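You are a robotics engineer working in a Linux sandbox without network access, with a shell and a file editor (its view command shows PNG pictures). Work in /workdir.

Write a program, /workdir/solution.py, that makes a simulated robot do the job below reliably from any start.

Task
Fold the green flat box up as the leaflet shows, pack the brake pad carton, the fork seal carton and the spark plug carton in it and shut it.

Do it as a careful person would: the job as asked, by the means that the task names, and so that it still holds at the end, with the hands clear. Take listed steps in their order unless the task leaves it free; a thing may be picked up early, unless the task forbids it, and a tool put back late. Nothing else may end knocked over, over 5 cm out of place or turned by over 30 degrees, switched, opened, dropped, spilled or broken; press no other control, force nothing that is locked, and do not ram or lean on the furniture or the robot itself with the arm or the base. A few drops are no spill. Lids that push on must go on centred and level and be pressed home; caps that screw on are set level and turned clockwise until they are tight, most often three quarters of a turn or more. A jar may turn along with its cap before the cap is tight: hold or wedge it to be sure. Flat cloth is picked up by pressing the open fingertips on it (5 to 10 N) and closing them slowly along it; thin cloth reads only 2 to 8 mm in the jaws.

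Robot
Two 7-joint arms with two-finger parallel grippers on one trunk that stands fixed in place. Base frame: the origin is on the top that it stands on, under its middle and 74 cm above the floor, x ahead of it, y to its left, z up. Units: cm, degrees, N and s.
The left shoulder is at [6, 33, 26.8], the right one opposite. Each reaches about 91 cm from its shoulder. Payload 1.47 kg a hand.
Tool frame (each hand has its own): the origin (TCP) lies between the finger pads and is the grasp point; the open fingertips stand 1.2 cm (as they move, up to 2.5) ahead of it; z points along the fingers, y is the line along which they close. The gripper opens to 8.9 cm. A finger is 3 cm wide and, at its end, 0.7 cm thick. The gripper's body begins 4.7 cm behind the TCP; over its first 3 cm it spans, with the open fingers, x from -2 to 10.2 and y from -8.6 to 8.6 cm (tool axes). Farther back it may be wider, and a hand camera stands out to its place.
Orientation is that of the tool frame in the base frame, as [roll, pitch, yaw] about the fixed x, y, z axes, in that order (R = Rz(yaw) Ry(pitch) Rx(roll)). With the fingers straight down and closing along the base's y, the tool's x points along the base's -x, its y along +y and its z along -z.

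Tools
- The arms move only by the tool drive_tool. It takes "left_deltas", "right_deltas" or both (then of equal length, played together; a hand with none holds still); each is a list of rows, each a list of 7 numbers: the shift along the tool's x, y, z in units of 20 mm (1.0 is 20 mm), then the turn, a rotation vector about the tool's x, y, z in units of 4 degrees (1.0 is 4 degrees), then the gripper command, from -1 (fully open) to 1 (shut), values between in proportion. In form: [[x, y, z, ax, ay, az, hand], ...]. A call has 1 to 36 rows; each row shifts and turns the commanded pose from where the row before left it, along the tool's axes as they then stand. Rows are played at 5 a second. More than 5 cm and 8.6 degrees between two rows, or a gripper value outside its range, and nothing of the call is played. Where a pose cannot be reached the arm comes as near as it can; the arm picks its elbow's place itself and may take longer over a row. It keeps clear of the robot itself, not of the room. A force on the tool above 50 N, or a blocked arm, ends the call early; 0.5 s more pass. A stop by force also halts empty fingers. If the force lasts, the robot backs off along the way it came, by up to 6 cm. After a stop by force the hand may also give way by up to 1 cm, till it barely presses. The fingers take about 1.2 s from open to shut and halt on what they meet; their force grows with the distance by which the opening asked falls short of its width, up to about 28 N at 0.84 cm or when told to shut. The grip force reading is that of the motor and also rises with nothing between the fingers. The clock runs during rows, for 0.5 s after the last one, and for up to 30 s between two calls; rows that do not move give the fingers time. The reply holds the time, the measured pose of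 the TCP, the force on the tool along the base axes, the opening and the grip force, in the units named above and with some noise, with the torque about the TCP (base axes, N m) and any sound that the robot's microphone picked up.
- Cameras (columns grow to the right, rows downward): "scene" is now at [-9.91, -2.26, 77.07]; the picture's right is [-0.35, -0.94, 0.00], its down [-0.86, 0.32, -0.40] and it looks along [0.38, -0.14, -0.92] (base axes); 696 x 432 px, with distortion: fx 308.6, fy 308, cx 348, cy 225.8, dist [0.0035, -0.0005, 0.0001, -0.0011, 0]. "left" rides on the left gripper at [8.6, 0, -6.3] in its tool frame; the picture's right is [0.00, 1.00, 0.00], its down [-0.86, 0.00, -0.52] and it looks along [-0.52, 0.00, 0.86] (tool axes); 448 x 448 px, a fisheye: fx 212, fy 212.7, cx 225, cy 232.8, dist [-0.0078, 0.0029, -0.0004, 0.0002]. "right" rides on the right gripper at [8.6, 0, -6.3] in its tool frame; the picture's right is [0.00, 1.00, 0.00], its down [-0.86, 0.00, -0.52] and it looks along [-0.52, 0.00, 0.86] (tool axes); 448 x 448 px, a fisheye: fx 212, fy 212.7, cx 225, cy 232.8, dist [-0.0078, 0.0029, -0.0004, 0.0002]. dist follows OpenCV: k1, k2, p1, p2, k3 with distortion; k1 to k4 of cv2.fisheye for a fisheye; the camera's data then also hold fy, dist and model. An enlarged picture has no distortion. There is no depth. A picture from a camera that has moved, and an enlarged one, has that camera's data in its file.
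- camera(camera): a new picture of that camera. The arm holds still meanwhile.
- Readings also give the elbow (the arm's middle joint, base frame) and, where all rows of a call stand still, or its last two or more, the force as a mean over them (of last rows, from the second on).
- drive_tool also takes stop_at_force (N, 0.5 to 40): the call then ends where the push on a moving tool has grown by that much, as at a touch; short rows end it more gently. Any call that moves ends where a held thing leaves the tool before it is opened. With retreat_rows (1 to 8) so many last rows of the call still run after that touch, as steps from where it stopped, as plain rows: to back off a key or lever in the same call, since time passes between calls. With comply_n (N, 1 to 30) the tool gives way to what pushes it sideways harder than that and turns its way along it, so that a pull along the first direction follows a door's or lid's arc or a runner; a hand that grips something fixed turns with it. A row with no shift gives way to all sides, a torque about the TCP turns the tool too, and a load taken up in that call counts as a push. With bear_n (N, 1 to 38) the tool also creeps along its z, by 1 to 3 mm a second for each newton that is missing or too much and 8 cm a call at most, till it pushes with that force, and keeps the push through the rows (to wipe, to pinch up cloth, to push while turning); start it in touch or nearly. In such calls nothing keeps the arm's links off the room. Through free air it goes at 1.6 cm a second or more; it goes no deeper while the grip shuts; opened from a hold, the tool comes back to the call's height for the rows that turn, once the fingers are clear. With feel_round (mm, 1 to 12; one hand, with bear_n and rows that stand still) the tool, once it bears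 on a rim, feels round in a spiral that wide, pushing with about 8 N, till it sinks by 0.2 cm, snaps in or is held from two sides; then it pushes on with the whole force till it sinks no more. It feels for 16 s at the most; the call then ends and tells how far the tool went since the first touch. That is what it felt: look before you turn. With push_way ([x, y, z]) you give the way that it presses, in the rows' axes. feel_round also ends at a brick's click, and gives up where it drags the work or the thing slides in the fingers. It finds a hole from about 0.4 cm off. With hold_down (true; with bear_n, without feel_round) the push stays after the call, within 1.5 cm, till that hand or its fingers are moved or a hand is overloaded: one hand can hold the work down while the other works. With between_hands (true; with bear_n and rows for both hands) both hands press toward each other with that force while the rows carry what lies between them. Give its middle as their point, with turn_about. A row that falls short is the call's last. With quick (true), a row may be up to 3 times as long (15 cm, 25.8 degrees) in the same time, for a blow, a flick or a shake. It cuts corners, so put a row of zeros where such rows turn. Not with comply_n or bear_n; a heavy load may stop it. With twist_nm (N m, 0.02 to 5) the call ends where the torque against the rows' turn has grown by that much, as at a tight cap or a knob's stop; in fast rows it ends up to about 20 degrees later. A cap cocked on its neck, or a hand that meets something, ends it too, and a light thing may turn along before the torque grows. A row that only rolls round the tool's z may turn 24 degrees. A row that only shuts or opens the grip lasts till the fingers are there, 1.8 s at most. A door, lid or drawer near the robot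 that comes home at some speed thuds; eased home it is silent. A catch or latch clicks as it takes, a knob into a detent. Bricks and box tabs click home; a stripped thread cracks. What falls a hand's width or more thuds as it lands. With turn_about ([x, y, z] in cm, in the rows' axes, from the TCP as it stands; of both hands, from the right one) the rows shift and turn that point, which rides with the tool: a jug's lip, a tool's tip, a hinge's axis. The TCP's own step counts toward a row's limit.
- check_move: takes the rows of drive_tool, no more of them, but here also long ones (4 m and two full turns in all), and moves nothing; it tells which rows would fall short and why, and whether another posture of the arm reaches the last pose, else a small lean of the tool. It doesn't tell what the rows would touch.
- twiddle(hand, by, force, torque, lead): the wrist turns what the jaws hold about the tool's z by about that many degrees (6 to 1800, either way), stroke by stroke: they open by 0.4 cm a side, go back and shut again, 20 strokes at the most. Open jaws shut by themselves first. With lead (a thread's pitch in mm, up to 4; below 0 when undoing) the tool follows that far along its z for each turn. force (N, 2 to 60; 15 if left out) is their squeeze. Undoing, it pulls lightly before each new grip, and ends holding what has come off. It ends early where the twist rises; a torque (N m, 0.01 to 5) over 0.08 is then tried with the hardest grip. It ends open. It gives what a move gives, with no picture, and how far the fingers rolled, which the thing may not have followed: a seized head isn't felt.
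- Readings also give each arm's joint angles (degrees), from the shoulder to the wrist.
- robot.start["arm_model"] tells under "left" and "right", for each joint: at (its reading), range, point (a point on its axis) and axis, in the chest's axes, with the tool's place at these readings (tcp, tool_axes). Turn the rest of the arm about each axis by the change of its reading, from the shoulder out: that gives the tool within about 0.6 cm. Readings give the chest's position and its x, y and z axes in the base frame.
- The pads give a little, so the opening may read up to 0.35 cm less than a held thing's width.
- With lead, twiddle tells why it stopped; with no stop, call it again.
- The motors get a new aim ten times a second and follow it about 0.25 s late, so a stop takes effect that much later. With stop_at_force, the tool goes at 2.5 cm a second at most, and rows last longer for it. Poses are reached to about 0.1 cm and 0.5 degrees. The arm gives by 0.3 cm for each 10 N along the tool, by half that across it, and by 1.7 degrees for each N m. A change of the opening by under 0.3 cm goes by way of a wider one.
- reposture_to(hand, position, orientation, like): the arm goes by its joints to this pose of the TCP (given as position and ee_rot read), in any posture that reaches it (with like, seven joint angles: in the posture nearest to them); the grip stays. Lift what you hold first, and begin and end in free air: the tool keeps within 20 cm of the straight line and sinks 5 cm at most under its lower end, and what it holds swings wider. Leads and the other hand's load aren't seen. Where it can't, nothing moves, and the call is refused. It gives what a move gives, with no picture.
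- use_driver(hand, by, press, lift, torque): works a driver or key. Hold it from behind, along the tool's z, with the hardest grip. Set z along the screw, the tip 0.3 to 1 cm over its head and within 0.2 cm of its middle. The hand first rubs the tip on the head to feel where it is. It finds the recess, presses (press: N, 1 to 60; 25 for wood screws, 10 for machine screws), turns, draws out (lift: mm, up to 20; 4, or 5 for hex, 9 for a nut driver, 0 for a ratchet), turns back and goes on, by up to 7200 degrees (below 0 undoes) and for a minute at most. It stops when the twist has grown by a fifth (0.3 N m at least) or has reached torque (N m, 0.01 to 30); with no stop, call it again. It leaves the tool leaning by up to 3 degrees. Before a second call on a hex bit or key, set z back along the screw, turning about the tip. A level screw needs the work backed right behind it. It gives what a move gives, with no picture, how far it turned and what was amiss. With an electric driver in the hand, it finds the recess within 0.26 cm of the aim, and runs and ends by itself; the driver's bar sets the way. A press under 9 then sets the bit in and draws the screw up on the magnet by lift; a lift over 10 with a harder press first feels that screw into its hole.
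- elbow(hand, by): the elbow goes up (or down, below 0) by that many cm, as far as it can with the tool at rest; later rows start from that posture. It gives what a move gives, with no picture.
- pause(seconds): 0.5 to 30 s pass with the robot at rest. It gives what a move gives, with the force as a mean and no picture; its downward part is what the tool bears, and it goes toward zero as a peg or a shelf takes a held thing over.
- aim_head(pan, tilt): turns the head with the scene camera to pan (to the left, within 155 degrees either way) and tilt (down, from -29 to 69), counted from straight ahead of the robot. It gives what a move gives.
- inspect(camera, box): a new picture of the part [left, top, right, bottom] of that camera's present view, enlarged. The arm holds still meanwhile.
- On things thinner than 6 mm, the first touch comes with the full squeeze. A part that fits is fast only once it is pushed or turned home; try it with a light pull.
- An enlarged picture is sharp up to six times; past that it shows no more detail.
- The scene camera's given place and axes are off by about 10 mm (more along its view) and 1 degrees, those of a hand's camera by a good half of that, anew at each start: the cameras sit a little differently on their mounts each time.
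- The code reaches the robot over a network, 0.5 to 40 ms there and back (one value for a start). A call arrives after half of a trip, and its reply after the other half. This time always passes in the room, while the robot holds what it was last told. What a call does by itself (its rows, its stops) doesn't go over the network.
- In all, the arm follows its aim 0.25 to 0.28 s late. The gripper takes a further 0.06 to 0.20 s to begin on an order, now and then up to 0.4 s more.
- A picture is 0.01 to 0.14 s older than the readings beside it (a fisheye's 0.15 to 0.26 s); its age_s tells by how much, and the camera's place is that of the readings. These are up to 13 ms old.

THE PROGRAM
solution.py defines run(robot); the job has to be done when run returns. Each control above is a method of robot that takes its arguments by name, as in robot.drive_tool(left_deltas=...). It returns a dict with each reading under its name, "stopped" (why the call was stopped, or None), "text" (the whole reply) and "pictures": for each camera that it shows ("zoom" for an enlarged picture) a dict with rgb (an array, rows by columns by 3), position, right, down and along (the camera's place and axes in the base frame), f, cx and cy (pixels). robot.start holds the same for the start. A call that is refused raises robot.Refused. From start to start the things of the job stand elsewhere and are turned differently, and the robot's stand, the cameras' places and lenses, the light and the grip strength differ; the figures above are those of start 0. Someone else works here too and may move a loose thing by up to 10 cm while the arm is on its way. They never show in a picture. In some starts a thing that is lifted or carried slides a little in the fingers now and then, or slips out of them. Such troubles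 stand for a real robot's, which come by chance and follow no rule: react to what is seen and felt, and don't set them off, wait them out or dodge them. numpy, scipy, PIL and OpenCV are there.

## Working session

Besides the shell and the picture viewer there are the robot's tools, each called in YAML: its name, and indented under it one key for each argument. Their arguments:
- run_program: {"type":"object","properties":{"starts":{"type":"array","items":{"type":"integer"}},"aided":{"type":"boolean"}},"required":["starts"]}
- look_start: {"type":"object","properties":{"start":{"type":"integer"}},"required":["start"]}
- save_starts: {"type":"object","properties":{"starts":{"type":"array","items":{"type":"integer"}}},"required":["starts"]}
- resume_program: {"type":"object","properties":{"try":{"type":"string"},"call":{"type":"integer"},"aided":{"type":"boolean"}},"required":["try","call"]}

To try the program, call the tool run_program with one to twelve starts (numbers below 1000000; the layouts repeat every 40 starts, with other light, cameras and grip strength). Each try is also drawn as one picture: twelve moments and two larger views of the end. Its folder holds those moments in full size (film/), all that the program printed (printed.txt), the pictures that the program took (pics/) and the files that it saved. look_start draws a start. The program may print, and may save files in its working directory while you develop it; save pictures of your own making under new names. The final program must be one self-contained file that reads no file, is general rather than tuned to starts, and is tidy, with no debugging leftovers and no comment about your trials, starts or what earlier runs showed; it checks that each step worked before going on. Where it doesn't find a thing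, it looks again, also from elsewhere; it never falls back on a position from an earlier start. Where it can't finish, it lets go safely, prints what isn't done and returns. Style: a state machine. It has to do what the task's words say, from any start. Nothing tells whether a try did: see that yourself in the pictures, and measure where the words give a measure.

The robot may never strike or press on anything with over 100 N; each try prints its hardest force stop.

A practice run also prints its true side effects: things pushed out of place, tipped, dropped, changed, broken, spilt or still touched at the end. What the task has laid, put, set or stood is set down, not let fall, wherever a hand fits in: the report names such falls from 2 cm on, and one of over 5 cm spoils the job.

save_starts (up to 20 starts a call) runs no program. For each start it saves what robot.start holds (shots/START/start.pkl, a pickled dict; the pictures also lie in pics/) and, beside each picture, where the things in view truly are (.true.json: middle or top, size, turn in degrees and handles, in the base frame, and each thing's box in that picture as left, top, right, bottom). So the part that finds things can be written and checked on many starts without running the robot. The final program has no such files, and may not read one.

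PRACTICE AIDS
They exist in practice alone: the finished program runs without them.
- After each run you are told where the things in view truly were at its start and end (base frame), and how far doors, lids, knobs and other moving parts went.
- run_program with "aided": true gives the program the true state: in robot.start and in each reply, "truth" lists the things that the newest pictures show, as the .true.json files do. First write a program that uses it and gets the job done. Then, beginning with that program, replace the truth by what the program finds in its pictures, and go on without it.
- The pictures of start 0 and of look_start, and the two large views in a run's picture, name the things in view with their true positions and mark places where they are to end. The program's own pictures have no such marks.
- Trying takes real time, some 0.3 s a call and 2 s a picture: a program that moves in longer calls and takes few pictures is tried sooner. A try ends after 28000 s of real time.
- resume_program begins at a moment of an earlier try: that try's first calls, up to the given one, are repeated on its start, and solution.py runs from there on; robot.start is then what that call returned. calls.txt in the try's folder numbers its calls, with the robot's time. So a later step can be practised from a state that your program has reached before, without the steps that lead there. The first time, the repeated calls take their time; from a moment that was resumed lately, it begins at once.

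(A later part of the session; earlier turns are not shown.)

```bash
cd /workdir; cat src/e_steps.py
```

```text
# ---------------------------------------------------------------- the steps of the leaflet

STIFFNESS = 14.     # of an arm across its tool, in N/cm
NOTCH = 0.7     # a step on the back of each finger lies this far behind its tip


def mirrored(half, z):
    """Points round an outline, of which the right half is given."""
    return along([(x, y, z) for x, y in half + [(-x, y) for x, y in half[::-1]] + half[:1]])


LID_OUTLINE = [(13.2, 18.3), (13.2, 26.2), (8.5, 28.2), (7.5, 32.2)]
FLAT = mirrored([(9.3, -18.4), (14.4, -13), (14.4, 13)] + LID_OUTLINE, 1)
SIDES_UP = mirrored([(9.3, -18.4), (11, -13.7), (11, 13)] + LID_OUTLINE, 1)
FRONT_UP = mirrored([(10, -8.5), (10, 13)] + LID_OUTLINE, 1)
WINGS_UP = mirrored([(10, -8.5), (10, 28.5)], 1)
RIM = along([(x, y, WALL) for x, y in ((4.3, EAR_Y), (SIDE_X, EAR_Y), (SIDE_X, -7.5), (-SIDE_X, -7.5),
                                       (-SIDE_X, EAR_Y), (-4.3, EAR_Y))])     # the top of the walls and the back ears


def placed(places, pose):
    """A pose of the box frame in the base frame, for one place of the box or many."""
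    position, rotation, width = pose
    return to_base(places, position), turn(UP, np.asarray(places)[..., 2]) @ rotation, width


def fingers_at(tip, rotation, width=0.):
    """The pose that puts the middle between the fingertips at a point."""
    return tip - rotation[..., 2] * finger_length(width), rotation, width


class Step:
    """One hand presses the card on the table while the other works."""
    name = ''
    hold = None                 # where the card is held
    away = 0.                   # the azimuth that leads from the work to the hold
    weight, brace = 18., 0.     # how hard the holding hand pushes down, and towards the work
    grounded = [vec(0, 0, 0)]   # points that need the table under them
    variants = (90, -90)        # ways of doing the step, such as the side that the working hand's camera is on
    result = {}                 # the fold angles that the step should leave
    enough = None               # the least progress that has to be seen afterwards

    def progress(self, angles):
        return angles[self.name]

    def shapes(self):
        """Fold angles that the step may leave, done or not."""
        return [{name: angle} for name in self.result for angle in np.arange(-35., 125, 6)]

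    def needs_hold(self, angles):
        return True

    def bracing(self, place):
        """The level push of the holding hand, in the base frame."""
        return -self.brace * heading(place[2] + self.away)

    def keys(self, variant):
        """The poses, in the box frame, that the working hand has to reach; the first is clear of the box."""
        raise NotImplementedError

    def pairs(self, variant):
        """Further poses of the working hand, each with the pose that the holding hand has then."""
        return []

    def holding(self, places, foot):
        """Attitudes for the holding hand: leaning away from the work, or towards its own arm."""
        away = places[:, 2] + self.away
        inward = wrap(azimuth(foot - to_base(places, self.hold)) - away)
        return [attitude(away + np.clip(inward, -swing, swing), lean, camera) for swing, lean, camera in
                ((45, 28, 180), (90, 45, 180), (0, 22, 90), (0, 22, -90), (75, 28, 90), (75, 28, -90))]


class Fold(Step):
    """Fold a panel that lies flat: prise its edge off the table, then push it over its crease."""
    lean, bulk = 18., TIP       # of the working hand, and from the middle of its tips to their edge
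    grip, brace = 11., 5.       # the push against the panel's edge, and the share of it that the hold takes
    prising = 0, 8, 16, 25, 34, 43      # far enough for the crease to take a set

    def __init__(self, name, crease, out, length, angle, hold):
        """The panel runs out from its crease towards an azimuth; it is bent to an angle from which it springs back."""
        self.name, self.crease, self.out, self.length, self.angle = name, vec(*crease, 0), out, length, angle
        self.hold, self.away, self.result = vec(*hold, CARD), out + 180, {name: 0.6 * (angle - 10)}
        self.enough = self.result[name] - 16
        self.grounded = [self.hold, self.crease + heading(out) * (length + 1.5)]

    def pose(self, variant, x, z, lean, width=0.):
        """Fingers with their innermost tip edge x out from the crease and z above the table."""
        out = heading(self.out)
        tip = self.crease + x * out + z * UP + (self.bulk + width / 2) * (out * cos(lean) - UP * sin(lean))
        return fingers_at(tip, attitude(self.out, lean, variant), width)

    def corner(self, job):
        """Where (x, z) the innermost tip edge of the working hand is."""
        tip = job.tip() - self.crease
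        lean = np.degrees(np.arccos(-job.body.pose(job.stance.worker)[1][2, 2].clip(-1, 1)))
        return vec(tip @ heading(self.out) - self.bulk * cos(lean), tip[2] + self.bulk * sin(lean))

    @staticmethod
    def arc(angle, radius):
        """Where a point of the panel's outer face is (x, z) at a fold angle."""
        return vec(radius * cos(angle) + CARD / 2 * sin(angle), CARD / 2 * (1 - cos(angle)) + radius * sin(angle))

    def edge(self, angle):
        """Where the panel's edge is (x, z) while it is prised up."""
        return self.arc(angle, self.length)

    def notched(self, edge):
        """Where the tip is (x, z) when the panel's edge sits firmly in the notch on the finger's back."""
        return np.maximum(edge * (1 - 0.4 / norm(edge)) - NOTCH * vec(sin(self.lean), cos(self.lean)), [-99, 0.45])

    def path(self):
        """The way (x, z) of the tip that folds the panel."""
        under = [self.notched(self.edge(angle)) for angle in (28, 40, 55)]
        return under + [self.arc(angle, self.length - 1) for angle in np.linspace(70, self.angle, 7)]

    def keys(self, variant):
        path = self.path()
        return [self.pose(variant, self.length + 1.2, CLEAR, 0), self.pose(variant, self.length + 1.2, 0, 0),
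                self.pose(variant, self.length + 1.2, 0.5, self.lean),
                self.pose(variant, *max(path, key=lambda point: point[1]), self.lean),
                self.pose(variant, *path[-1], self.lean)]

    def bite(self, job):
        """Wedge a corner of the shut fingers against the panel's edge and lift it by friction; tells if it slipped."""
        body, hand = job.body, job.stance.worker
        inward = -heading(self.out + job.place[2])
        position, rotation, _ = self.pose(job.stance.variant, self.length + 1.2, 0, 0)
        rotation = turn(heading(self.out + 90), -2) @ turn(heading(self.out), -2) @ turn(UP, 3) @ rotation
        job.approach([(position + 0.6 * UP, rotation, 0.)])
        job.work([(position - 0.1 * UP, rotation, 0.)], 0.15)
        body.press(hand, [(-UP, 3)])
        body.shift(hand, 1.2 * inward, 0.4)
        body.press(hand, [(-UP, 3), (inward, self.grip)], 1.8)
        job.log('edge')
        if -body.force(hand) @ inward < 5:      # the edge stands off the table already
            return False
        for last, angle in zip(self.prising, self.prising[1:]):
            x, z = self.edge(angle) - self.edge(last)
            more = np.clip((self.grip + body.force(hand) @ inward) / STIFFNESS, -0.2, 0.4)
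            body.shift(hand, z * UP + (more + 0.1 - x) * inward, 0.3)
            if -body.force(hand) @ inward < 1.5:
                job.log(f'lost {angle}')
                return last < 25
        job.log('prised')
        return False

    def ease_off(self, job):
        """Let the panel sink back gently."""
        x, z = self.corner(job)
        way = [(0, max(0.4, z / 2.5)), (1.2, 0.6)] if x > self.length - 1 else [(1.2, max(z, 0.6))]
        job.work([self.pose(job.stance.variant, self.length + out, height, 0) for out, height in way], 0.4)

    def resisted(self, job):
        """Whether the panel pushes back on the fingers, as it does when they hold it folded."""
        job.body.call('pause', seconds=1)
        force = np.array(job.body.reading[job.stance.worker + '_mean force'])
        back = heading(self.out + job.place[2]) * sin(self.angle) - UP * cos(self.angle)
        job.log(f'felt {force @ back:.1f}')
        return force @ back > 1.5

    def prise(self, job):
        """Leave the panel's edge standing off the table; tells if that seemed to work."""
        slipped = self.bite(job)
        self.ease_off(job)
        return not slipped

    def sweep(self, job):
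        """Get the fingers under the panel and take it along its path."""
        variant, path = job.stance.variant, self.path()
        job.approach([self.pose(variant, self.length + 1.2, 0.9, self.lean)])
        job.log('set')
        job.work([self.pose(variant, self.length + x, z, self.lean) for x, z in ((0.7, 0.3), (-0.4, 0.4))], 0.3)
        job.work([self.pose(variant, *point, self.lean) for point in path[:3]], 0.7)
        job.work([self.pose(variant, *point, self.lean) for point in path[3:]])

    def lift(self, job):
        """Prise and sweep until the panel is felt to have come along."""
        variant = job.stance.variant
        job.work([self.pose(variant, self.length + 1.2, CLEAR, 0)], 3)
        for again in range(4):
            if again:
                job.steady(self)
            if not self.prise(job):
                continue
            self.sweep(job)
            if self.resisted(job):
                return
            job.work([self.pose(variant, *self.path()[-1] + [0.5, 2], self.lean),
                      self.pose(variant, 2, CLEAR + 2, self.lean),
                      self.pose(variant, self.length + 2, CLEAR + 2, 0)], 3)
        raise Trouble(f'the {self.name} did not come off the table')

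    def perform(self, job):
        variant = job.stance.variant
        self.lift(job)
        x, z = np.clip(self.path()[-1] - self.corner(job), -0.5, 0.5)
        job.body.shift(job.stance.worker, x * heading(self.out + job.place[2]) + z * UP, 0.3)
        job.body.call('pause', seconds=5)
        job.log('held')
        back = [self.arc(angle, self.length - 0.5) for angle in np.linspace(self.angle - 15, self.angle / 2 - 3, 5)]
        job.work([self.pose(variant, *point, self.lean) for point in back + [vec(back[-1][0] + 1.4, CLEAR)]], 2)
        job.log('left')


class Ear(Step):
    """Sweep an ear of a raised side round its upright crease."""
    variants, weight = (0, 90, 180, -90), 10.

    def __init__(self, name, side, end):
        """Side and end are the signs of the ear's X and Y."""
        self.name, self.mirror = name, vec(side, end, 0)
        self.angle, self.enough = (164, 82) if end > 0 else (150, 69)   # a back ear that sticks out jams the back wall
        self.result = {name: 0.61 * (self.angle - 10)}
        self.hold, self.away = vec(-2 * side, -2 * end, CARD), azimuth(-self.mirror)

    def pose(self, variant, angle, z=1.5):
        """Shut fingers against the ear's outer face at a fold angle."""
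        rotation = attitude(variant)
        crease = vec(SIDE_X + 0.3, EAR_Y, 0) * self.mirror
        outward, behind = heading(angle + 90.) * self.mirror, heading(angle) * self.mirror
        bulk = np.abs(behind @ rotation[:, :2]) @ [1.5, 1.3] + CARD / 2
        return fingers_at(crease + 3.3 * outward + bulk * behind + z * UP, rotation)

    def keys(self, variant):
        return [self.pose(variant, -52, CLEAR), self.pose(variant, -52), self.pose(variant, self.angle)]

    def perform(self, job):
        variant, start = job.stance.variant, min(-52, job.card.angles[self.name] - 32)
        job.approach([self.pose(variant, start, z) for z in (CLEAR, 1.5)])
        job.work([self.pose(variant, angle) for angle in np.linspace(-30, self.angle, 12)], 1.8)
        job.body.call('pause', seconds=4)
        job.log('held')
        job.work([self.pose(variant, angle) for angle in np.linspace(self.angle - 20, 65, 4)]
                 + [self.pose(variant, 65, CLEAR)], 3)
        job.log('left')


class Front(Fold):
    """Raise the front wall, roll its inner half over the ears and pinch the tabs into their slots."""
    grip, prising = 10., (0, 6, 14, 23, 33, 43, 48)
    curled, rolled = (52, 55, 45), (90, 78, 101)    # the three folds as they spring back, and before the tabs are home

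    def __init__(self):
        super().__init__('front wall', (0, -WALL_Y), -90., 10.05, 160, (0, 3))
        self.result = dict.fromkeys(('front wall', 'wall top', 'inner wall'), 90.)
        self.enough = None      # the tabs are heard and the wall is felt

    def holding(self, places, foot):
        leaning = [attitude(places[:, 2] + self.away, 32, camera) for camera in (90, -90)]
        return leaning + super().holding(places, foot)

    def shapes(self):
        shapes = *itertools.product((1, 12, 26, 44, 52), (1, 20, 55), (1, 36, 52)), (90, 90, 90)
        return [dict(zip(self.result, shape)) for shape in shapes if shape[2] <= shape[1]]

    def edge(self, angle):
        return self.arc(min(angle, 4 + angle / 10), WALL) + self.arc(angle, self.length - WALL)

    def path(self):
        curling = [self.notched(self.edge(angle)) for angle in (20, 32, 44, 56)]
        raising = [self.notched(self.arc(angle, 8.9)) for angle in (45, 58)]
        raising += [self.arc(angle, 8) for angle in (72, 86, 100)]
        return curling + raising + [vec(-2.7, 7.8), vec(-3.5, 7), vec(-3.5, 6)]

    def prise(self, job):
        """A second bite is needed before a finger fits well under the edge."""
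        return super().prise(job) and super().prise(job)

    def astride(self, variant, x, z, width, lean=38):
        """Open fingers with the tip of the outer pad at (x, z)."""
        return self.pose(variant, x - (width + TIP) * cos(lean), z + (width + TIP) * sin(lean), lean, width)

    def rolling(self, variant):
        """The outer finger keeps the front wall upright while the inner one turns the inner wall down."""
        return [self.astride(variant, -0.05, z, width, lean) for z, width, lean in
                ((4.4, 3.7, 46), (4.1, 3.7, 38), (3.4, 3.7, 28), (3.3, 3.35, 18), (3.2, 3., 8),
                 (2.9, 2.55, 0), (2, 2.55, 0), (1.1, 2.55, 0))]

    def keys(self, variant):
        return super().keys(variant) + [self.pose(variant, -4.3, 3, 2), self.astride(variant, 3.8, 2.2, 8.5),
                                        self.astride(variant, 0, 4.4, 8.5, 46), self.rolling(variant)[-1]]

    def curl(self, job):
        """Give all three creases a set, so that the open fingers can span the wall."""
        variant = job.stance.variant
        self.lift(job)
        for x, z, lean in ((-3.4, 5.2, 18), (-3.3, 4.4, 14), (-4.5, 3.7, 8), (-4.3, 3.0, 2), (-4.1, 2.4, 0)):
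            job.work([self.pose(variant, x, z, lean)], 0.6)
            if job.body.force(job.stance.worker)[2] > 20:
                break
        job.log('shut')
        job.work([self.pose(variant, x, z, 14) for x, z in ((-3.8, 4.5), (-3, 7.5), (-1, 10), (1, 11.5))], 1.5)
        job.card.angles.update(zip(self.result, self.curled))
        job.log('released')

    def roll(self, job):
        """Pinch the inner wall against the front wall and drag it down; tells if it got there."""
        body, hand, variant = job.body, job.stance.worker, job.stance.variant
        job.approach([self.astride(variant, 8, 9.5, 8.5), self.astride(variant, 3.8, 2.2, 8.5)], 2)
        job.work([self.astride(variant, -0.05, 4.4, 8.5, 46)], 1)
        job.log('up')
        for pose in self.rolling(variant):
            job.work([pose], 1.5)
            job.log('roll')
            if body.opening(hand) > pose[2] + 1.2:
                return False
        job.work([self.astride(variant, 0.1, 1.1, 1.3, 0)])
        for width in (0.5, 0.):
            job.work([self.pose(variant, -0.35 - TIP - width / 2, 1.1, 0, width)])
            body.call('pause', seconds=1)
            job.log('pinched')
            if body.opening(hand) < 1.1:
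                break
        else:
            return False
        body.press(hand, [(-UP, 19)], 0.8)
        job.log('dragged')
        return True

    def release(self, job):
        """Open the fingers outwards, so that the wall cannot stay wedged between them, and lift them."""
        body, hand = job.body, job.stance.worker
        outwards = body.aim[hand][0] + 1.5 * heading(self.out + job.place[2])
        body.move(hand, [(outwards, None, min(OPEN, body.opening(hand) + 5))])
        body.rise(hand, 2)

    def press_top(self, job, x):
        """Press on the top of the wall, so far from its middle; tells if it was firm."""
        body, hand = job.body, job.stance.worker
        above = [self.pose(job.stance.variant, -0.55 - TIP, z, 0) for z in (CLEAR + 1, 5.8, 5.1)]
        above = [(position + [x, 0, 0], *rest) for position, *rest in above]
        job.approach(above[:2])
        job.work(above[2:], 0.2)
        firm = body.press(hand, [(-UP, 10)], 0.8) and job.weigh(hand, 30)
        job.log(f'top {firm} {body.clicks}')
        body.rise(hand, 2)
        return firm

    def perform(self, job):
        body = job.body
        if job.card.angles[self.name] < 38 and not body.clicks:
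            self.curl(job)
        for _ in range(6):
            try:
                rolled = body.clicks >= 2 or self.roll(job)
            finally:
                self.release(job)
            job.log(f'left {rolled} {body.clicks}')
            job.card.angles.update(zip(self.result, self.rolled if rolled else self.curled))
            job.steady(self)
            if rolled or job.card.angles[self.name] > 80:
                for x in (0, 4, -4):
                    if not self.press_top(job, x):
                        body.clicks = 0
                    if body.clicks != 1:
                        break
            if body.clicks >= 2:
                return
        raise Trouble('the tabs of the front wall did not click')


class Pack(Step):
    """Lay the cartons on the box's floor."""
    name = 'cartons'

    def keys(self, variant):
        return [fingers_at(vec(x, 0, z), attitude(variant), 7) for x, z in ((0, CLEAR + 3), (-5, 1), (5, 1))]


class Lid(Fold):
    """Raise the back wall, and bring the lid down while the other hand tucks its flap in."""
    variants = (1, -1)      # the wing that is used
    lean, bulk, brace = 15., 1.5, 0.

    def __init__(self):
        super().__init__('lid', (0, WALL_Y), 90., FLAP_Y - WALL_Y + CARD / 2, 110, (2.7, -2.6))
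        self.hold[2] += 2.2     # on the brake pad carton
        self.result, self.enough = {'back wall': 90., 'lid': 88., 'lid flap': 80.}, 172

    def progress(self, angles):
        return angles['back wall'] + angles['lid']

    def shapes(self):
        return [dict(zip(self.result, (wall, lid, 80 if lid > 70 else 62)))
                for wall in np.arange(1., 95, 8) for lid in np.arange(1., 95, 8) if lid < max(wall + 30, 60)]

    def needs_hold(self, angles):
        return angles['back wall'] < min(10 + angles['lid'], 30)

    def pose(self, variant, x, z, lean, width=0.):
        return super().pose(0, x, z, lean, width)

    def holding(self, places, foot):
        return [attitude(places[:, 2] - 90, 20)]

    @staticmethod
    def by_wing(side, wall, lid, width, short=0.):
        """Fingers astride a wing, with the back wall and the lid at fold angles, drawn back by so much."""
        tip, rotation = vec(side * WING_X, 20.5, 1.5), attitude(90, 20 - min(wall + lid, 42))
        for y, angle in ((LID_Y, lid), (WALL_Y, wall)):
            hinge = vec(0, y, CARD / 2)
            tip = hinge + turn([1, 0, 0], angle) @ (tip - hinge)
        return fingers_at(tip - short * rotation[:, 2], rotation, width)

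    @staticmethod
    def in_front(y, z, lean=0.):
        """The holding hand before the box, with the edge of its tips that is next to the lid at (y, z)."""
        return fingers_at(vec(0, y - 1.5 * cos(lean), z - 1.5 * sin(lean)), attitude(-90, lean))

    def over(self, angle, radius):
        """Fingers on the lid, once the back wall stands; the lid is shut at 180 degrees."""
        x, z = vec(0, WALL) + self.arc(angle, radius)
        heel = 3 * max(0, sin(self.lean) - cos(self.lean) * sin(angle))     # a level lid meets the tips' other edge
        return self.pose(0, x, z + heel, self.lean)

    def path(self):
        below = 2.8 * vec(sin(self.lean), cos(self.lean))
        return [self.edge(angle) - below for angle in np.linspace(12, 72, 7)] + [self.arc(84, 17.6)]

    def keys(self, variant):
        return [self.by_wing(variant, 0, 0, 3, CLEAR), self.by_wing(variant, 0, 0, 0),
                self.by_wing(variant, 60, -18, 0), self.pose(variant, self.length + 2.5, 1.5, self.lean)]

    def pairs(self, variant):
        return [(self.over(110, 12), self.in_front(-7.1, 5.5, 20)), (self.over(172, 8), self.in_front(-7, 5.3, 8)),
                (self.over(180, 11), self.in_front(-11, 6.4, 8))]

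    def crease_wall(self, job):
        """Lift the lid by a wing until the back wall's crease has a set."""
        side, start = job.stance.variant, vec(job.card.angles['back wall'], job.card.angles['lid'])
        job.approach([self.by_wing(side, *start, 3.2, short) for short in (CLEAR, 3.5)])
        job.work([self.by_wing(side, *start, width) for width in (3.2, 0)], 1.5)
        job.watch('pinched')
        job.work([self.by_wing(side, *start * (1 - wall / 60) + (wall, lid), 0)
                  for wall, lid in ((15, 0), (30, -3), (45, -10), (60, -18))])
        job.body.call('pause', seconds=2)
        job.log('wall')
        job.work([self.by_wing(side, wall, lid, 0) for wall, lid in ((48, -8), (36, -2))])
        job.work([self.by_wing(side, 36, -2, 3.2, short) for short in (0, CLEAR)], 2)
        job.card.angles.update({'back wall': 16., 'lid': -1.})
        job.log('let go')

    def stand_on_wall(self, job, poses):
        """Bring the holding hand down on the top of the front wall."""
        body, holder = job.body, OTHER[job.stance.worker]
        poses = [placed(job.place, pose) for pose in poses]
        body.move(holder, [(position + body.lag(holder), *rest) for position, *rest in poses], 0.6)
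        body.shift(holder, -0.6 * UP, 0.15)
        body.press(holder, [(-UP, 14)], 1.)
        job.log('on wall', holder)

    def step_back(self, job, poses):
        """Take the holding hand off what it stands on."""
        holder = OTHER[job.stance.worker]
        job.body.shift(holder, 0.8 * UP)
        job.body.move(holder, [placed(job.place, pose) for pose in poses])

    def bring_over(self, job):
        """Push the lid up from behind and down until its flap is within the front wall."""
        body, hand = job.body, job.stance.worker
        body.level = 19.
        body.shift(OTHER[hand], 4 * UP)
        self.step_back(job, [self.in_front(-7.1, 7.5, 20)])
        self.stand_on_wall(job, [self.in_front(-7.1, 5.85, 20)])
        job.work([self.pose(0, self.length + 2.5, z, self.lean) for z in (19, 1.5)], 3)
        job.work([self.pose(0, *point, self.lean) for point in self.path()], 1.5)
        job.log('raised')
        job.work([self.over(angle, radius) for angle, radius in ((96, 12.8), (110, 12), (122, 9.5), (135, 7))], 0.5,
                 stop_at_force=20)
        job.log('135')
        self.step_back(job, [self.in_front(-10.4, 6.6, 20), self.in_front(-10.4, 6.4)])
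        job.work([self.over(angle, radius) for angle, radius in ((147, 5.2), (157, 4.2))], 0.6)
        job.watch('157')
        self.stand_on_wall(job, [self.in_front(-9, 6.3), self.in_front(-6.85, 5.65, 8)])
        job.watch('tucked')
        for angle, radius in ((159, 6), (162, 7), (165, 7.5), (168, 8), (171, 8), (173, 8)):
            job.work([self.over(angle, radius)], 0.5)
            job.log(f'{angle}')
            if body.force(hand)[2] > 16:
                break
        job.watch('entered')
        self.step_back(job, [self.in_front(-11, 6.4, 8)])
        job.log('alone')

    def perform(self, job):
        body, hand, angles = job.body, job.stance.worker, job.card.angles
        if job.held:
            self.crease_wall(job)
        if min(angles['back wall'], angles['lid']) < 70:
            self.bring_over(job)
        else:
            self.step_back(job, [self.in_front(-11, 13, 8)])
            job.approach([self.over(140, 11), self.over(160, 10)])
        for radius in (9.5, 11):
            job.work([self.over(177, radius)], 0.5)
        body.press(hand, [(-UP, 12)], 1.2)
        down = job.tip()[2] < WALL + 0.8
        body.call('pause', seconds=3)
        job.log('pressed')
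        body.shift(hand, UP, 0.3)
        body.shift(hand, 3 * UP, 0.6)
        body.level = 10.
        job.let_go()
        body.call('pause', seconds=3)
        job.watch('left')
        if not down:
            raise Trouble('the lid did not go down')


STAGES = [  # the card's outline before each stage, and the stage's steps, whose order is free
    (FLAT, [Fold('left side', (-SIDE_X, 0), 180., WALL, 152, (2, 0)),
            Fold('right side', (SIDE_X, 0), 0., WALL, 152, (-2, 0))]),
    (SIDES_UP, [Ear('left front ear', -1, -1), Ear('right front ear', 1, -1),
                Ear('left back ear', -1, 1), Ear('right back ear', 1, 1)]),
    (SIDES_UP, [Front()]),
    (FRONT_UP, [Fold('left lid wing', (-WING_X, 22.2), 180., 4., 163, (2, 21)),
                Fold('right lid wing', (WING_X, 22.2), 0., 4., 163, (-2, 21)),
                Fold('lid flap', (0, FLAP_Y), 90., 3.96, 106, (0, 18))]),
    (WINGS_UP, [Pack()]),
    (WINGS_UP, [Lid()])]
STEPS = [step for _, steps in STAGES for step in steps]


def outline_before(step):
    return next(outline for outline, steps in STAGES if step in steps)
```

```bash
cd /workdir; cat src/a_head.py src/b_arm.py src/c_body.py
```

```text
"""Fold a flat mailer box, pack three cartons in it and shut it, with two arms.

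Units are cm, degrees and N. The box frame has its origin under the middle of the box's floor,
Y towards the lid and X to the right of that.
"""
import itertools
import re
from dataclasses import dataclass
from functools import cached_property

import cv2
import numpy as np
from scipy import ndimage, sparse
from scipy.sparse.csgraph import dijkstra
from scipy.spatial.transform import Rotation

HANDS = ('left', 'right')
OTHER = {'left': 'right', 'right': 'left'}
UP = np.array([0., 0., 1.])


class Trouble(Exception):
    """A step did not work."""


# ---------------------------------------------------------------- geometry

def vec(*values):
    return np.array(values, float)


def norm(v):
    """Lengths along the last axis."""
    return np.sqrt(np.einsum('...i,...i', v, v))


def sin(degrees):
    return np.sin(np.radians(degrees))


def cos(degrees):
    return np.cos(np.radians(degrees))


def wrap(degrees):
    return (degrees + 180) % 360 - 180


def heading(degrees):
    """The level unit vector with that azimuth."""
    return np.stack([cos(degrees), sin(degrees), np.zeros_like(degrees, float)], -1)


def azimuth(v):
    return np.degrees(np.arctan2(v[..., 1], v[..., 0]))


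def turn(axis, degrees):
    """Rotation matrices about one unit axis."""
    x, y, z = axis
    k = np.array([[0, -z, y], [z, 0, -x], [-y, x, 0]])
    degrees = np.asarray(degrees, float)[..., None, None]
    return np.eye(3) + sin(degrees) * k + (1 - cos(degrees)) * (k @ k)


def spun(points, degrees):
    """Points turned about the vertical."""
    x, y, z = np.moveaxis(points, -1, 0)
    c, s = cos(degrees), sin(degrees)
    return np.stack(np.broadcast_arrays(c * x - s * y, s * x + c * y, z), -1)


def to_base(place, points):
    """Points of the frame that stands at place (x, y, yaw), in the base frame."""
    place = np.asarray(place, float)
    return spun(points, place[..., 2]) + place * [1, 1, 0]


def from_base(place, points):
    """Points of the base frame, in the frame that stands at place."""
    place = np.asarray(place, float)
    return spun(points - place * [1, 1, 0], -place[..., 2])


def attitude(towards, lean=0., camera=0.):
    """Fingers down, the hand's body leaning towards an azimuth, its camera so far round from that."""
    return turn(UP, towards) @ turn([0, 1, 0], lean) @ turn(UP, camera) @ np.diag([1., -1., -1.])


def along(corners, spacing=3.):
    """Points along a line through corners."""
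    corners = np.array(corners, float)
    return np.concatenate([np.linspace(a, b, int(norm(b - a) / spacing) + 1, endpoint=False)
                           for a, b in zip(corners, corners[1:])] + [corners[-1:]])


def distances(points, others):
    """The distance of each point from each of the others."""
    squares = (points ** 2).sum(-1)[..., None] + (others ** 2).sum(-1)[..., None, :]
    return np.sqrt(np.maximum(squares - 2 * points @ others.swapaxes(-1, -2), 0))


def beyond(a, b):
    """The signed distance from a square corner, of points that lie so far outside its two sides."""
    return np.sqrt(np.maximum(a, 0) ** 2 + np.maximum(b, 0) ** 2) + np.minimum(np.maximum(a, b), 0)


# ---------------------------------------------------------------- arms and what stands in their way

OPEN = 8.9
TIP = 0.65      # thickness of a fingertip
HAND_BALLS = np.array([  # x, y, z in the tool frame, radius, and share in the opening; the first four are the fingers
    [0, 0, 0.9, 1.6, 0.5], [0, 0, 0.9, 1.6, -0.5], [0, 0, -1.8, 1.9, 0.5], [0, 0, -1.8, 1.9, -0.5],
    [0, 2, -4, 1.9, 0.45], [0, -2, -4, 1.9, -0.45], [0, 3.2, -7.5, 2.8, 0.2], [0, -3.2, -7.5, 2.8, -0.2],
    [7.8, 0, -7.8, 3.2, 0], [3.5, 0, -9, 3.5, 0], [-3.5, 0, -12, 3.2, 0], [0, 0, -13, 5, 0], [0, 0, -19, 5, 0],
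    [0, 0, -24.7, 5.5, 0]])
ARM_RADII = np.r_[HAND_BALLS[:, 3], 7, 7, 5.5, 6.5, 10, 7, 7, 10]


def finger_length(width):
    """How far the fingertips stand ahead of the TCP."""
    return np.sqrt(30.25 - (width / 2 - 0.9) ** 2) - 2.98


class Arm:
    """Kinematics of one arm, for many postures at once."""

    def __init__(self, start, hand):
        model = start['arm_model'][hand]
        axes, chest = np.array(start['chest axes']).T, np.array(start['chest position'])
        self.zero = np.array(model['at'])
        self.low, self.high = np.array(model['range']).T
        self.points = np.array(model['point']) @ axes.T + chest
        self.axes = np.array(model['axis']) @ axes.T
        self.axes /= norm(self.axes)[:, None]
        self.tcp = axes @ model['tcp'] + chest
        self.tool = Rotation.from_matrix(axes @ np.array(model['tool_axes']).T).as_matrix()
        self.foot = self.points[0] * [1, 1, 0]
        self.sense = np.sign(self.axes[0, 2])

    def frames(self, q):
        """The tool's position and axes, and a point and the axis of each joint."""
        q = np.asarray(q, float)
        rotation, shift, points, axes = np.broadcast_to(np.eye(3), q.shape[:-1] + (3, 3)), 0., [], []
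        for i in range(7):
            points.append(rotation @ self.points[i] + shift)
            axes.append(rotation @ self.axes[i])
            rotation = rotation @ turn(self.axes[i], q[..., i] - self.zero[i])
            shift = points[-1] - rotation @ self.points[i]
        return rotation @ self.tcp + shift, rotation @ self.tool, np.stack(points, -2), np.stack(axes, -2)

    def guess(self, position, rotation, swivel=0.):
        """An elbow-up posture that roughly suits a pose."""
        reach = position - 20 * rotation[..., 2] - self.foot
        q = np.zeros(reach.shape[:-1] + (7,)) + [0, 20, swivel, 105, 0, 55, 0]
        q[..., 0] = self.sense * azimuth(reach) - swivel
        _, tool, _, axes = self.frames(q)
        q[..., 6] = np.degrees(np.arctan2((np.cross(tool[..., 0], rotation[..., 0]) * axes[..., 6, :]).sum(-1),
                                          (tool[..., 0] * rotation[..., 0]).sum(-1)))
        return q

    def solve(self, position, rotation, q, rounds=10):
        """The posture next to q that reaches a pose, and by how much it misses."""
        for i in range(rounds + 1):
            at, tool, points, axes = self.frames(q)
            error = np.concatenate([position - at, 12.5 * np.cross(tool, rotation, axis=-2).sum(-1)], -1)
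            if i == rounds or norm(error).max() < 0.01:
                return q, norm(error)
            error *= np.minimum(1, 15 / (norm(error) + 1e-9))[..., None]
            slope = np.concatenate([np.cross(axes, at[..., None, :] - points), 25 * axes], -1)
            push = np.linalg.solve(slope.swapaxes(-1, -2) @ slope + 3 * np.eye(6), error[..., None])
            q = q + np.degrees(slope @ push)[..., 0]

    def follow(self, poses, swivel=0., q=None):
        """Postures along a run of poses (first axis), and the least slack that they leave."""
        fresh = q is None
        q = self.guess(*poses[0][:2], swivel) if fresh else q
        postures, slack = [], np.inf
        for position, rotation, *_ in poses:
            q, miss = self.solve(position, rotation, q, 6 if postures else 10)
            if not postures and fresh:
                q = np.concatenate([q[..., :6], wrap(q[..., 6:])], -1)
            limits = np.minimum(q - self.low, self.high - q).min(-1) - 4
            stretched = np.minimum(q[..., 3] - 42, q[..., 5] - 6)      # elbow and wrist stay bent
            slack = np.minimum(slack, np.where(miss < 0.3, np.minimum(limits, stretched) / 3, -10 - miss))
            postures.append(q)
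        return np.array(postures), slack

    def balls(self, q, width=0.):
        """Middles of the balls (ARM_RADII) that enclose the hand and the arm."""
        at, tool, points, axes = self.frames(q)
        shoulder, upper, elbow, wrist = (points[..., i, :] for i in (1, 2, 3, 5))
        links = [wrist - back * self.sense * axes[..., 4, :] for back in (0, 9, 18, 27)] + [elbow]
        links += [upper + share * (shoulder - upper) for share in (0.33, 0.67, 1)]
        spread = np.multiply.outer(width, np.outer(HAND_BALLS[:, 4], [0, 1, 0]))
        hand = at[..., None, :] + (HAND_BALLS[:, :3] + spread) @ tool.swapaxes(-1, -2)
        return np.concatenate([hand, np.stack(links, -2)], -2)


def gap_between(balls, others):
    """The room between the balls of two arms."""
    return (distances(balls, others) - ARM_RADII[:, None] - ARM_RADII).min((-1, -2))


@dataclass
class Room:
    """The table and the leaflet, in a frame whose Y runs towards the wall."""
    yaw: float
    low: np.ndarray         # the table's corners
    high: np.ndarray
    leaflet: np.ndarray     # its place in the base frame
    feet: list              # where the arms stand

    def inside(self, points):
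        """How far within the table's edge the points lie."""
        x, y, _ = np.moveaxis(spun(points, -self.yaw), -1, 0)
        return -beyond(np.maximum(self.low[0] - x, x - self.high[0]), np.maximum(self.low[1] - y, y - self.high[1]))

    def distance(self, points):
        """Distance from the wall with its window sill, the leaflet, the mast and the arms' feet."""
        x, y, z = np.moveaxis(points, -1, 0)
        wall = self.high[1] - points @ heading(self.yaw + 90.)
        sill = beyond(wall - 6.5, np.abs(z - 37.5) - 8.5)
        across, deep, _ = np.moveaxis(from_base(self.leaflet, points), -1, 0)
        leaflet = beyond(np.abs(across) - 21, np.maximum(0.45 * z - 0.89 * (deep + 9.6), z - 26.5))
        pole = np.hypot(0.965 * x + 0.26 * np.maximum(z - 8, 0), y) - 2.5
        plate = beyond(beyond(np.abs(x + 2.5) - 9.5, np.abs(y) - 3), np.abs(z - 9.2) - 1.3)
        feet = [beyond(np.hypot(x - foot[0], y - foot[1]) - 6.4, z - 20) for foot in self.feet]
        return np.min([wall, sill, leaflet, pole, plate, beyond(np.hypot(x, y) - 4.8, z - 8), *feet], 0)

    def clearance(self, balls, level=0.):
        """The room that an arm leaves; all but the fingers keep above the level."""
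        free = (self.distance(balls[..., :-2, :]) - ARM_RADII[:-2]).min(-1)
        own, other = (norm(balls[..., :-7, :] - balls[..., -1:, :] * [1, side, 1]) - ARM_RADII[:-7] - ARM_RADII[-1]
                      for side in (1, -1))      # the two shoulders
        above = balls[..., 4:, 2] - ARM_RADII[4:] - level + 3
        return np.min([free, own.min(-1) + 2, other.min(-1) - 2.5, above.min(-1)], 0)


# ---------------------------------------------------------------- moving the robot

CLEAR = 9.      # fingertips travel this high, above the walls of the box


class Body:
    """The robot, with the poses that its hands were last told and the room that it moves in."""

    def __init__(self, robot):
        self.robot, self.reading, self.room, self.clicks = robot, dict(robot.start), None, 0
        self.level = 5.5        # how high the box stands
        self.shyness = 2.       # the arms pass each other with this much more room than other things
        self.arms = {hand: Arm(robot.start, hand) for hand in HANDS}
        self.aim = {hand: self.pose(hand) for hand in HANDS}
        self.width = {hand: self.opening(hand) if self.opening(hand) > 0.7 else 0. for hand in HANDS}

    def call(self, tool, **arguments):
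        """Use one of the robot's controls, and keep what it reads and hears."""
        reply = getattr(self.robot, tool)(**arguments)
        self.reading.update(reply)
        self.clicks += str(reply.get('heard')).count('click')
        return reply

    def pose(self, hand):
        return (np.array(self.reading[hand + '_position'], float),
                Rotation.from_euler('xyz', self.reading[hand + '_ee_rot'], degrees=True).as_matrix())

    def force(self, hand):
        return np.array(self.reading[hand + '_force'], float)

    def opening(self, hand):
        return self.reading[hand + '_gripper_width']

    def joints(self, hand):
        return np.array(self.reading[hand + '_joint angles'], float)

    def course(self, hand, poses, step):
        """Poses (position, rotation, opening) cut into rows' lengths; None leaves a part as it is."""
        course = [(*self.aim[hand], self.width[hand])]
        for pose in poses:
            position, rotation, width = course[-1]
            goal, facing, opening = (old if new is None else new for old, new in zip(course[-1], pose))
            twist = Rotation.from_matrix(rotation.T @ facing).as_rotvec(degrees=True)
            count = int(np.ceil(max(norm(goal - position) / step, norm(twist) / 6, abs(opening - width) / 1.5, 0.5)))
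            jumps = max(1, int(abs(opening - width) / 0.32))    # the gripper cannot make smaller changes directly
            for share in np.arange(1, count + 1) / count:
                course.append((position + share * (goal - position),
                               rotation @ Rotation.from_rotvec(share * twist, degrees=True).as_matrix(),
                               width + np.ceil(share * jumps) / jumps * (opening - width)))
        return course[1:]

    def rows(self, hand, course):
        """The rows of drive_tool for a course."""
        rows = []
        for goal, facing, width in course:
            position, rotation = self.aim[hand]
            twist = Rotation.from_matrix(rotation.T @ facing).as_rotvec(degrees=True)
            grip = np.clip(1 - 2 * width / OPEN, -1, 1)
            rows.append(np.r_[(goal - position) @ rotation / 2, twist / 4, grip].tolist())
            self.aim[hand], self.width[hand] = (goal, facing), width
        return rows

    def move(self, hand, poses, step=3., carrying=False, **options):
        """Drive a hand through poses.

        Card that slides off a finger counts as a lost load with the robot, so unless the hand is
        carrying something, both hands take up their course again after such a stop."""
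        course, other = self.course(hand, poses, step), OTHER[hand]
        while course:
            reply = self.call('drive_tool', **{hand + '_deltas': self.rows(hand, course[:36])}, **options)
            if not reply['stopped']:
                course = course[36:]
                continue
            held = self.aim[other]
            self.aim = {each: self.pose(each) for each in HANDS}
            row = re.search(r'row (\d+).*held thing left', reply['stopped'])
            if carrying or options or not row:
                raise Trouble(reply['stopped'])
            self.move(other, [(*held, None)])
            course = self.course(hand, course[min(int(row[1]), len(course) - 1):], 4)

    def shift(self, hand, by, step=3., **options):
        self.move(hand, [(self.aim[hand][0] + by, None, None)], step, **options)

    def touch(self, hand, by, force, step=0.25):
        """Shift a hand slowly, but only until it meets something; tells if it did."""
        try:
            self.shift(hand, by, step, stop_at_force=force)
        except Trouble:
            return True
        return False

    def lag(self, hand):
        """What has to be added to a position for the hand to get there."""
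        return self.aim[hand][0] - self.pose(hand)[0]

    def press(self, hand, pushes, limits=2.):
        """Creep, within limits, until the hand pushes along each way with its force; tells if it does."""
        ways, forces = (np.array(part, float) for part in zip(*pushes))
        gone, stiffness = np.zeros(len(ways)), np.full(len(ways), 30.)
        now = -ways @ self.force(hand)
        for _ in range(10):
            reached, free = np.abs(forces - now) < np.maximum(1.8, 0.15 * forces), np.abs(gone) <= limits
            if (reached | ~free).all():
                return reached.all()
            steps = free * np.clip((forces - now) / stiffness, -0.6, np.where(now > 3, 0.6, 0.3))
            self.shift(hand, steps @ ways, 0.35)
            gone, before, now = gone + steps, now, -ways @ self.force(hand)
            learnt = (before > 3) & (np.abs(steps) > 0.1)
            stiffness[learnt] = np.clip((now - before)[learnt] / steps[learnt], 15, 120)
        return False

    def rise(self, hand, more=0., **options):
        """Lift a hand straight up until its fingertips are clear of the box, or higher by so much."""
        short = self.level + more + 6 - self.aim[hand][0][2]
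        if short > 0.5:
            self.shift(hand, short * UP, **options)

    def balls(self, hand, postures):
        return self.arms[hand].balls(postures, self.width[hand])

    def refuges(self, hand):
        """Postures that are drawn back towards the arm's foot, in that part of the room where the arm is."""
        arm, now = self.arms[hand], self.joints(hand)
        postures = np.array([[[way, back, 0, elbow, 0, wrist, now[6]]
                              for back, elbow, wrist in ((-25, 95, 110), (-35, 125, 90), (-50, 155, 75))]
                             for way in np.arange(-60, 136, 15) * arm.sense * np.sign(arm.foot[1])])
        parts = ndimage.label(self.room.clearance(self.balls(hand, postures)) > 3)[0]
        nearest = np.where(parts > 0, np.abs(postures[..., 0] - now[0]), np.inf).argmin()
        return postures[parts == parts.flat[nearest]]

    def aside(self, hand, others):
        """The refuges of an arm, first those that are near it and clear of these postures of the other arm."""
        refuges = self.refuges(hand)
        gap = gap_between(self.balls(hand, refuges)[:, None], self.balls(OTHER[hand], others)).min(1)
        return refuges[np.argsort(np.abs(refuges - self.joints(hand)).max(1) / 30 - np.minimum(gap, 12))]

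    def free(self, hand, postures, other):
        """The room that an arm has in postures, with the other arm in its posture."""
        balls = self.balls(hand, postures)
        return np.min([self.room.clearance(balls, self.level), balls[:, :2, 2].min(1) - self.level - 1.5,
                       gap_between(balls, self.balls(OTHER[hand], other)) - self.shyness], 0)

    def route(self, hand, start, goal, other):
        """Postures that lead to the goal past the room and the other arm, or None."""
        arm, ends = self.arms[hand], np.array([start, goal])
        if gap_between(self.balls(hand, goal), self.balls(OTHER[hand], other)) < 1.2:
            return None
        position, rotation = arm.frames(ends)[:2]
        inward = (arm.foot - position) * [1, 1, 0]
        vias = [arm.solve(position + share * inward + UP * np.maximum(0, height - position[:, 2:]), rotation, ends)[0]
                for share in (0, 0.15, 0.35) for height in (self.level + 8, 28, 42)]
        vias += [np.c_[np.repeat(self.refuges(hand)[:, :6], 2, 0), np.tile(ends[:, 6], len(self.refuges(hand)))]]
        vias = np.clip(np.concatenate(vias), arm.low + 3, arm.high - 3)
        nodes = np.r_[ends, vias[self.free(hand, vias, other) > 1.5]]
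        need = np.minimum(self.free(hand, nodes, other) - 0.7, 1.5)
        spans = np.abs((nodes[:, None] - nodes) * [1, 1.5, 1, 1, 0.5, 0.5, 0.4])
        lengths, checked = spans.max(-1) + 0.2 * spans.sum(-1) + 20, set()
        for _ in range(400):
            before, way = dijkstra(lengths, indices=0, return_predecessors=True)[1], [1]
            if before[1] < 0:
                break
            while way[0]:
                way.insert(0, before[way[0]])
            edges = set(zip(way, way[1:])) - checked
            if not edges:
                return list(nodes[way[1:]])
            for a, b in edges:
                checked |= {(a, b), (b, a)}
                free = self.free(hand, np.linspace(nodes[a], nodes[b], int(lengths[a, b] / 4)), other)
                tight = (np.maximum(3.5 - free, 0) ** 2).sum()
                lengths[a, b] = lengths[b, a] = (lengths[a, b] + tight) * (free.min() >= min(need[a], need[b]))
        return None

    def itineraries(self, goals):
        """Orders in which the arms might go to their goals: at once, or with one or both stepping aside first."""
        for order in itertools.permutations(goals.items()):
            yield order
        for both, rank, hand in itertools.product((False, True), (0, 2, 6), goals):
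            other = OTHER[hand]
            way = np.linspace(self.joints(hand), goals[hand], 6)
            first = [(hand, self.aside(hand, self.joints(other)[None])[0])] * both
            yield (first + [(other, self.aside(other, way)[:rank + 1][-1])]
                   + [(each, goals[each]) for each in (hand, other) if each in goals])

    def swing(self, hand, goal, halvings=2):
        """Go straight to a posture by the joints, in halves where the robot refuses the whole."""
        start = self.joints(hand)
        if np.abs(goal - start).max() < 1:
            return
        position, rotation = self.arms[hand].frames(goal)[:2]
        try:
            reply = self.call('reposture_to', hand=hand, position=position.tolist(), like=goal.tolist(),
                              orientation=Rotation.from_matrix(rotation).as_euler('xyz', degrees=True).tolist())
        except self.robot.Refused as refusal:
            if not halvings:
                self.shyness = min(self.shyness + 1.5, 6.5)
                raise Trouble(f'the {hand} arm may not move: {refusal}')
            self.swing(hand, (start + goal) / 2, halvings - 1)
            self.swing(hand, goal, halvings - 1)
            return
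        self.aim[hand] = position, rotation
        if reply['stopped']:
            self.aim = {each: self.pose(each) for each in HANDS}
            raise Trouble(f"the {hand} arm was stopped on its way: {reply['stopped']}")

    def travel(self, goals):
        """Bring one arm or both to postures."""
        for hand in HANDS:
            self.rise(hand)
        for stops in self.itineraries(goals):
            at, legs = {hand: self.joints(hand) for hand in HANDS}, []
            for hand, goal in stops:
                route = self.route(hand, at[hand], goal, at[OTHER[hand]])
                if route is None:
                    break
                at[hand] = goal
                legs += [(hand, posture) for posture in route]
            else:
                for hand, posture in legs:
                    self.swing(hand, posture)
                return
        raise Trouble('the arms find no free way')

    def enter(self, hand, postures):
        """Bring an arm to the first of some postures, and the other one out of the way of them all."""
        other, goals = OTHER[hand], {hand: postures[0]}
        if gap_between(self.balls(hand, postures), self.balls(other, self.joints(other))).min() < 6:
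            goals[other] = self.aside(other, postures)[0]
        self.travel(goals)
```

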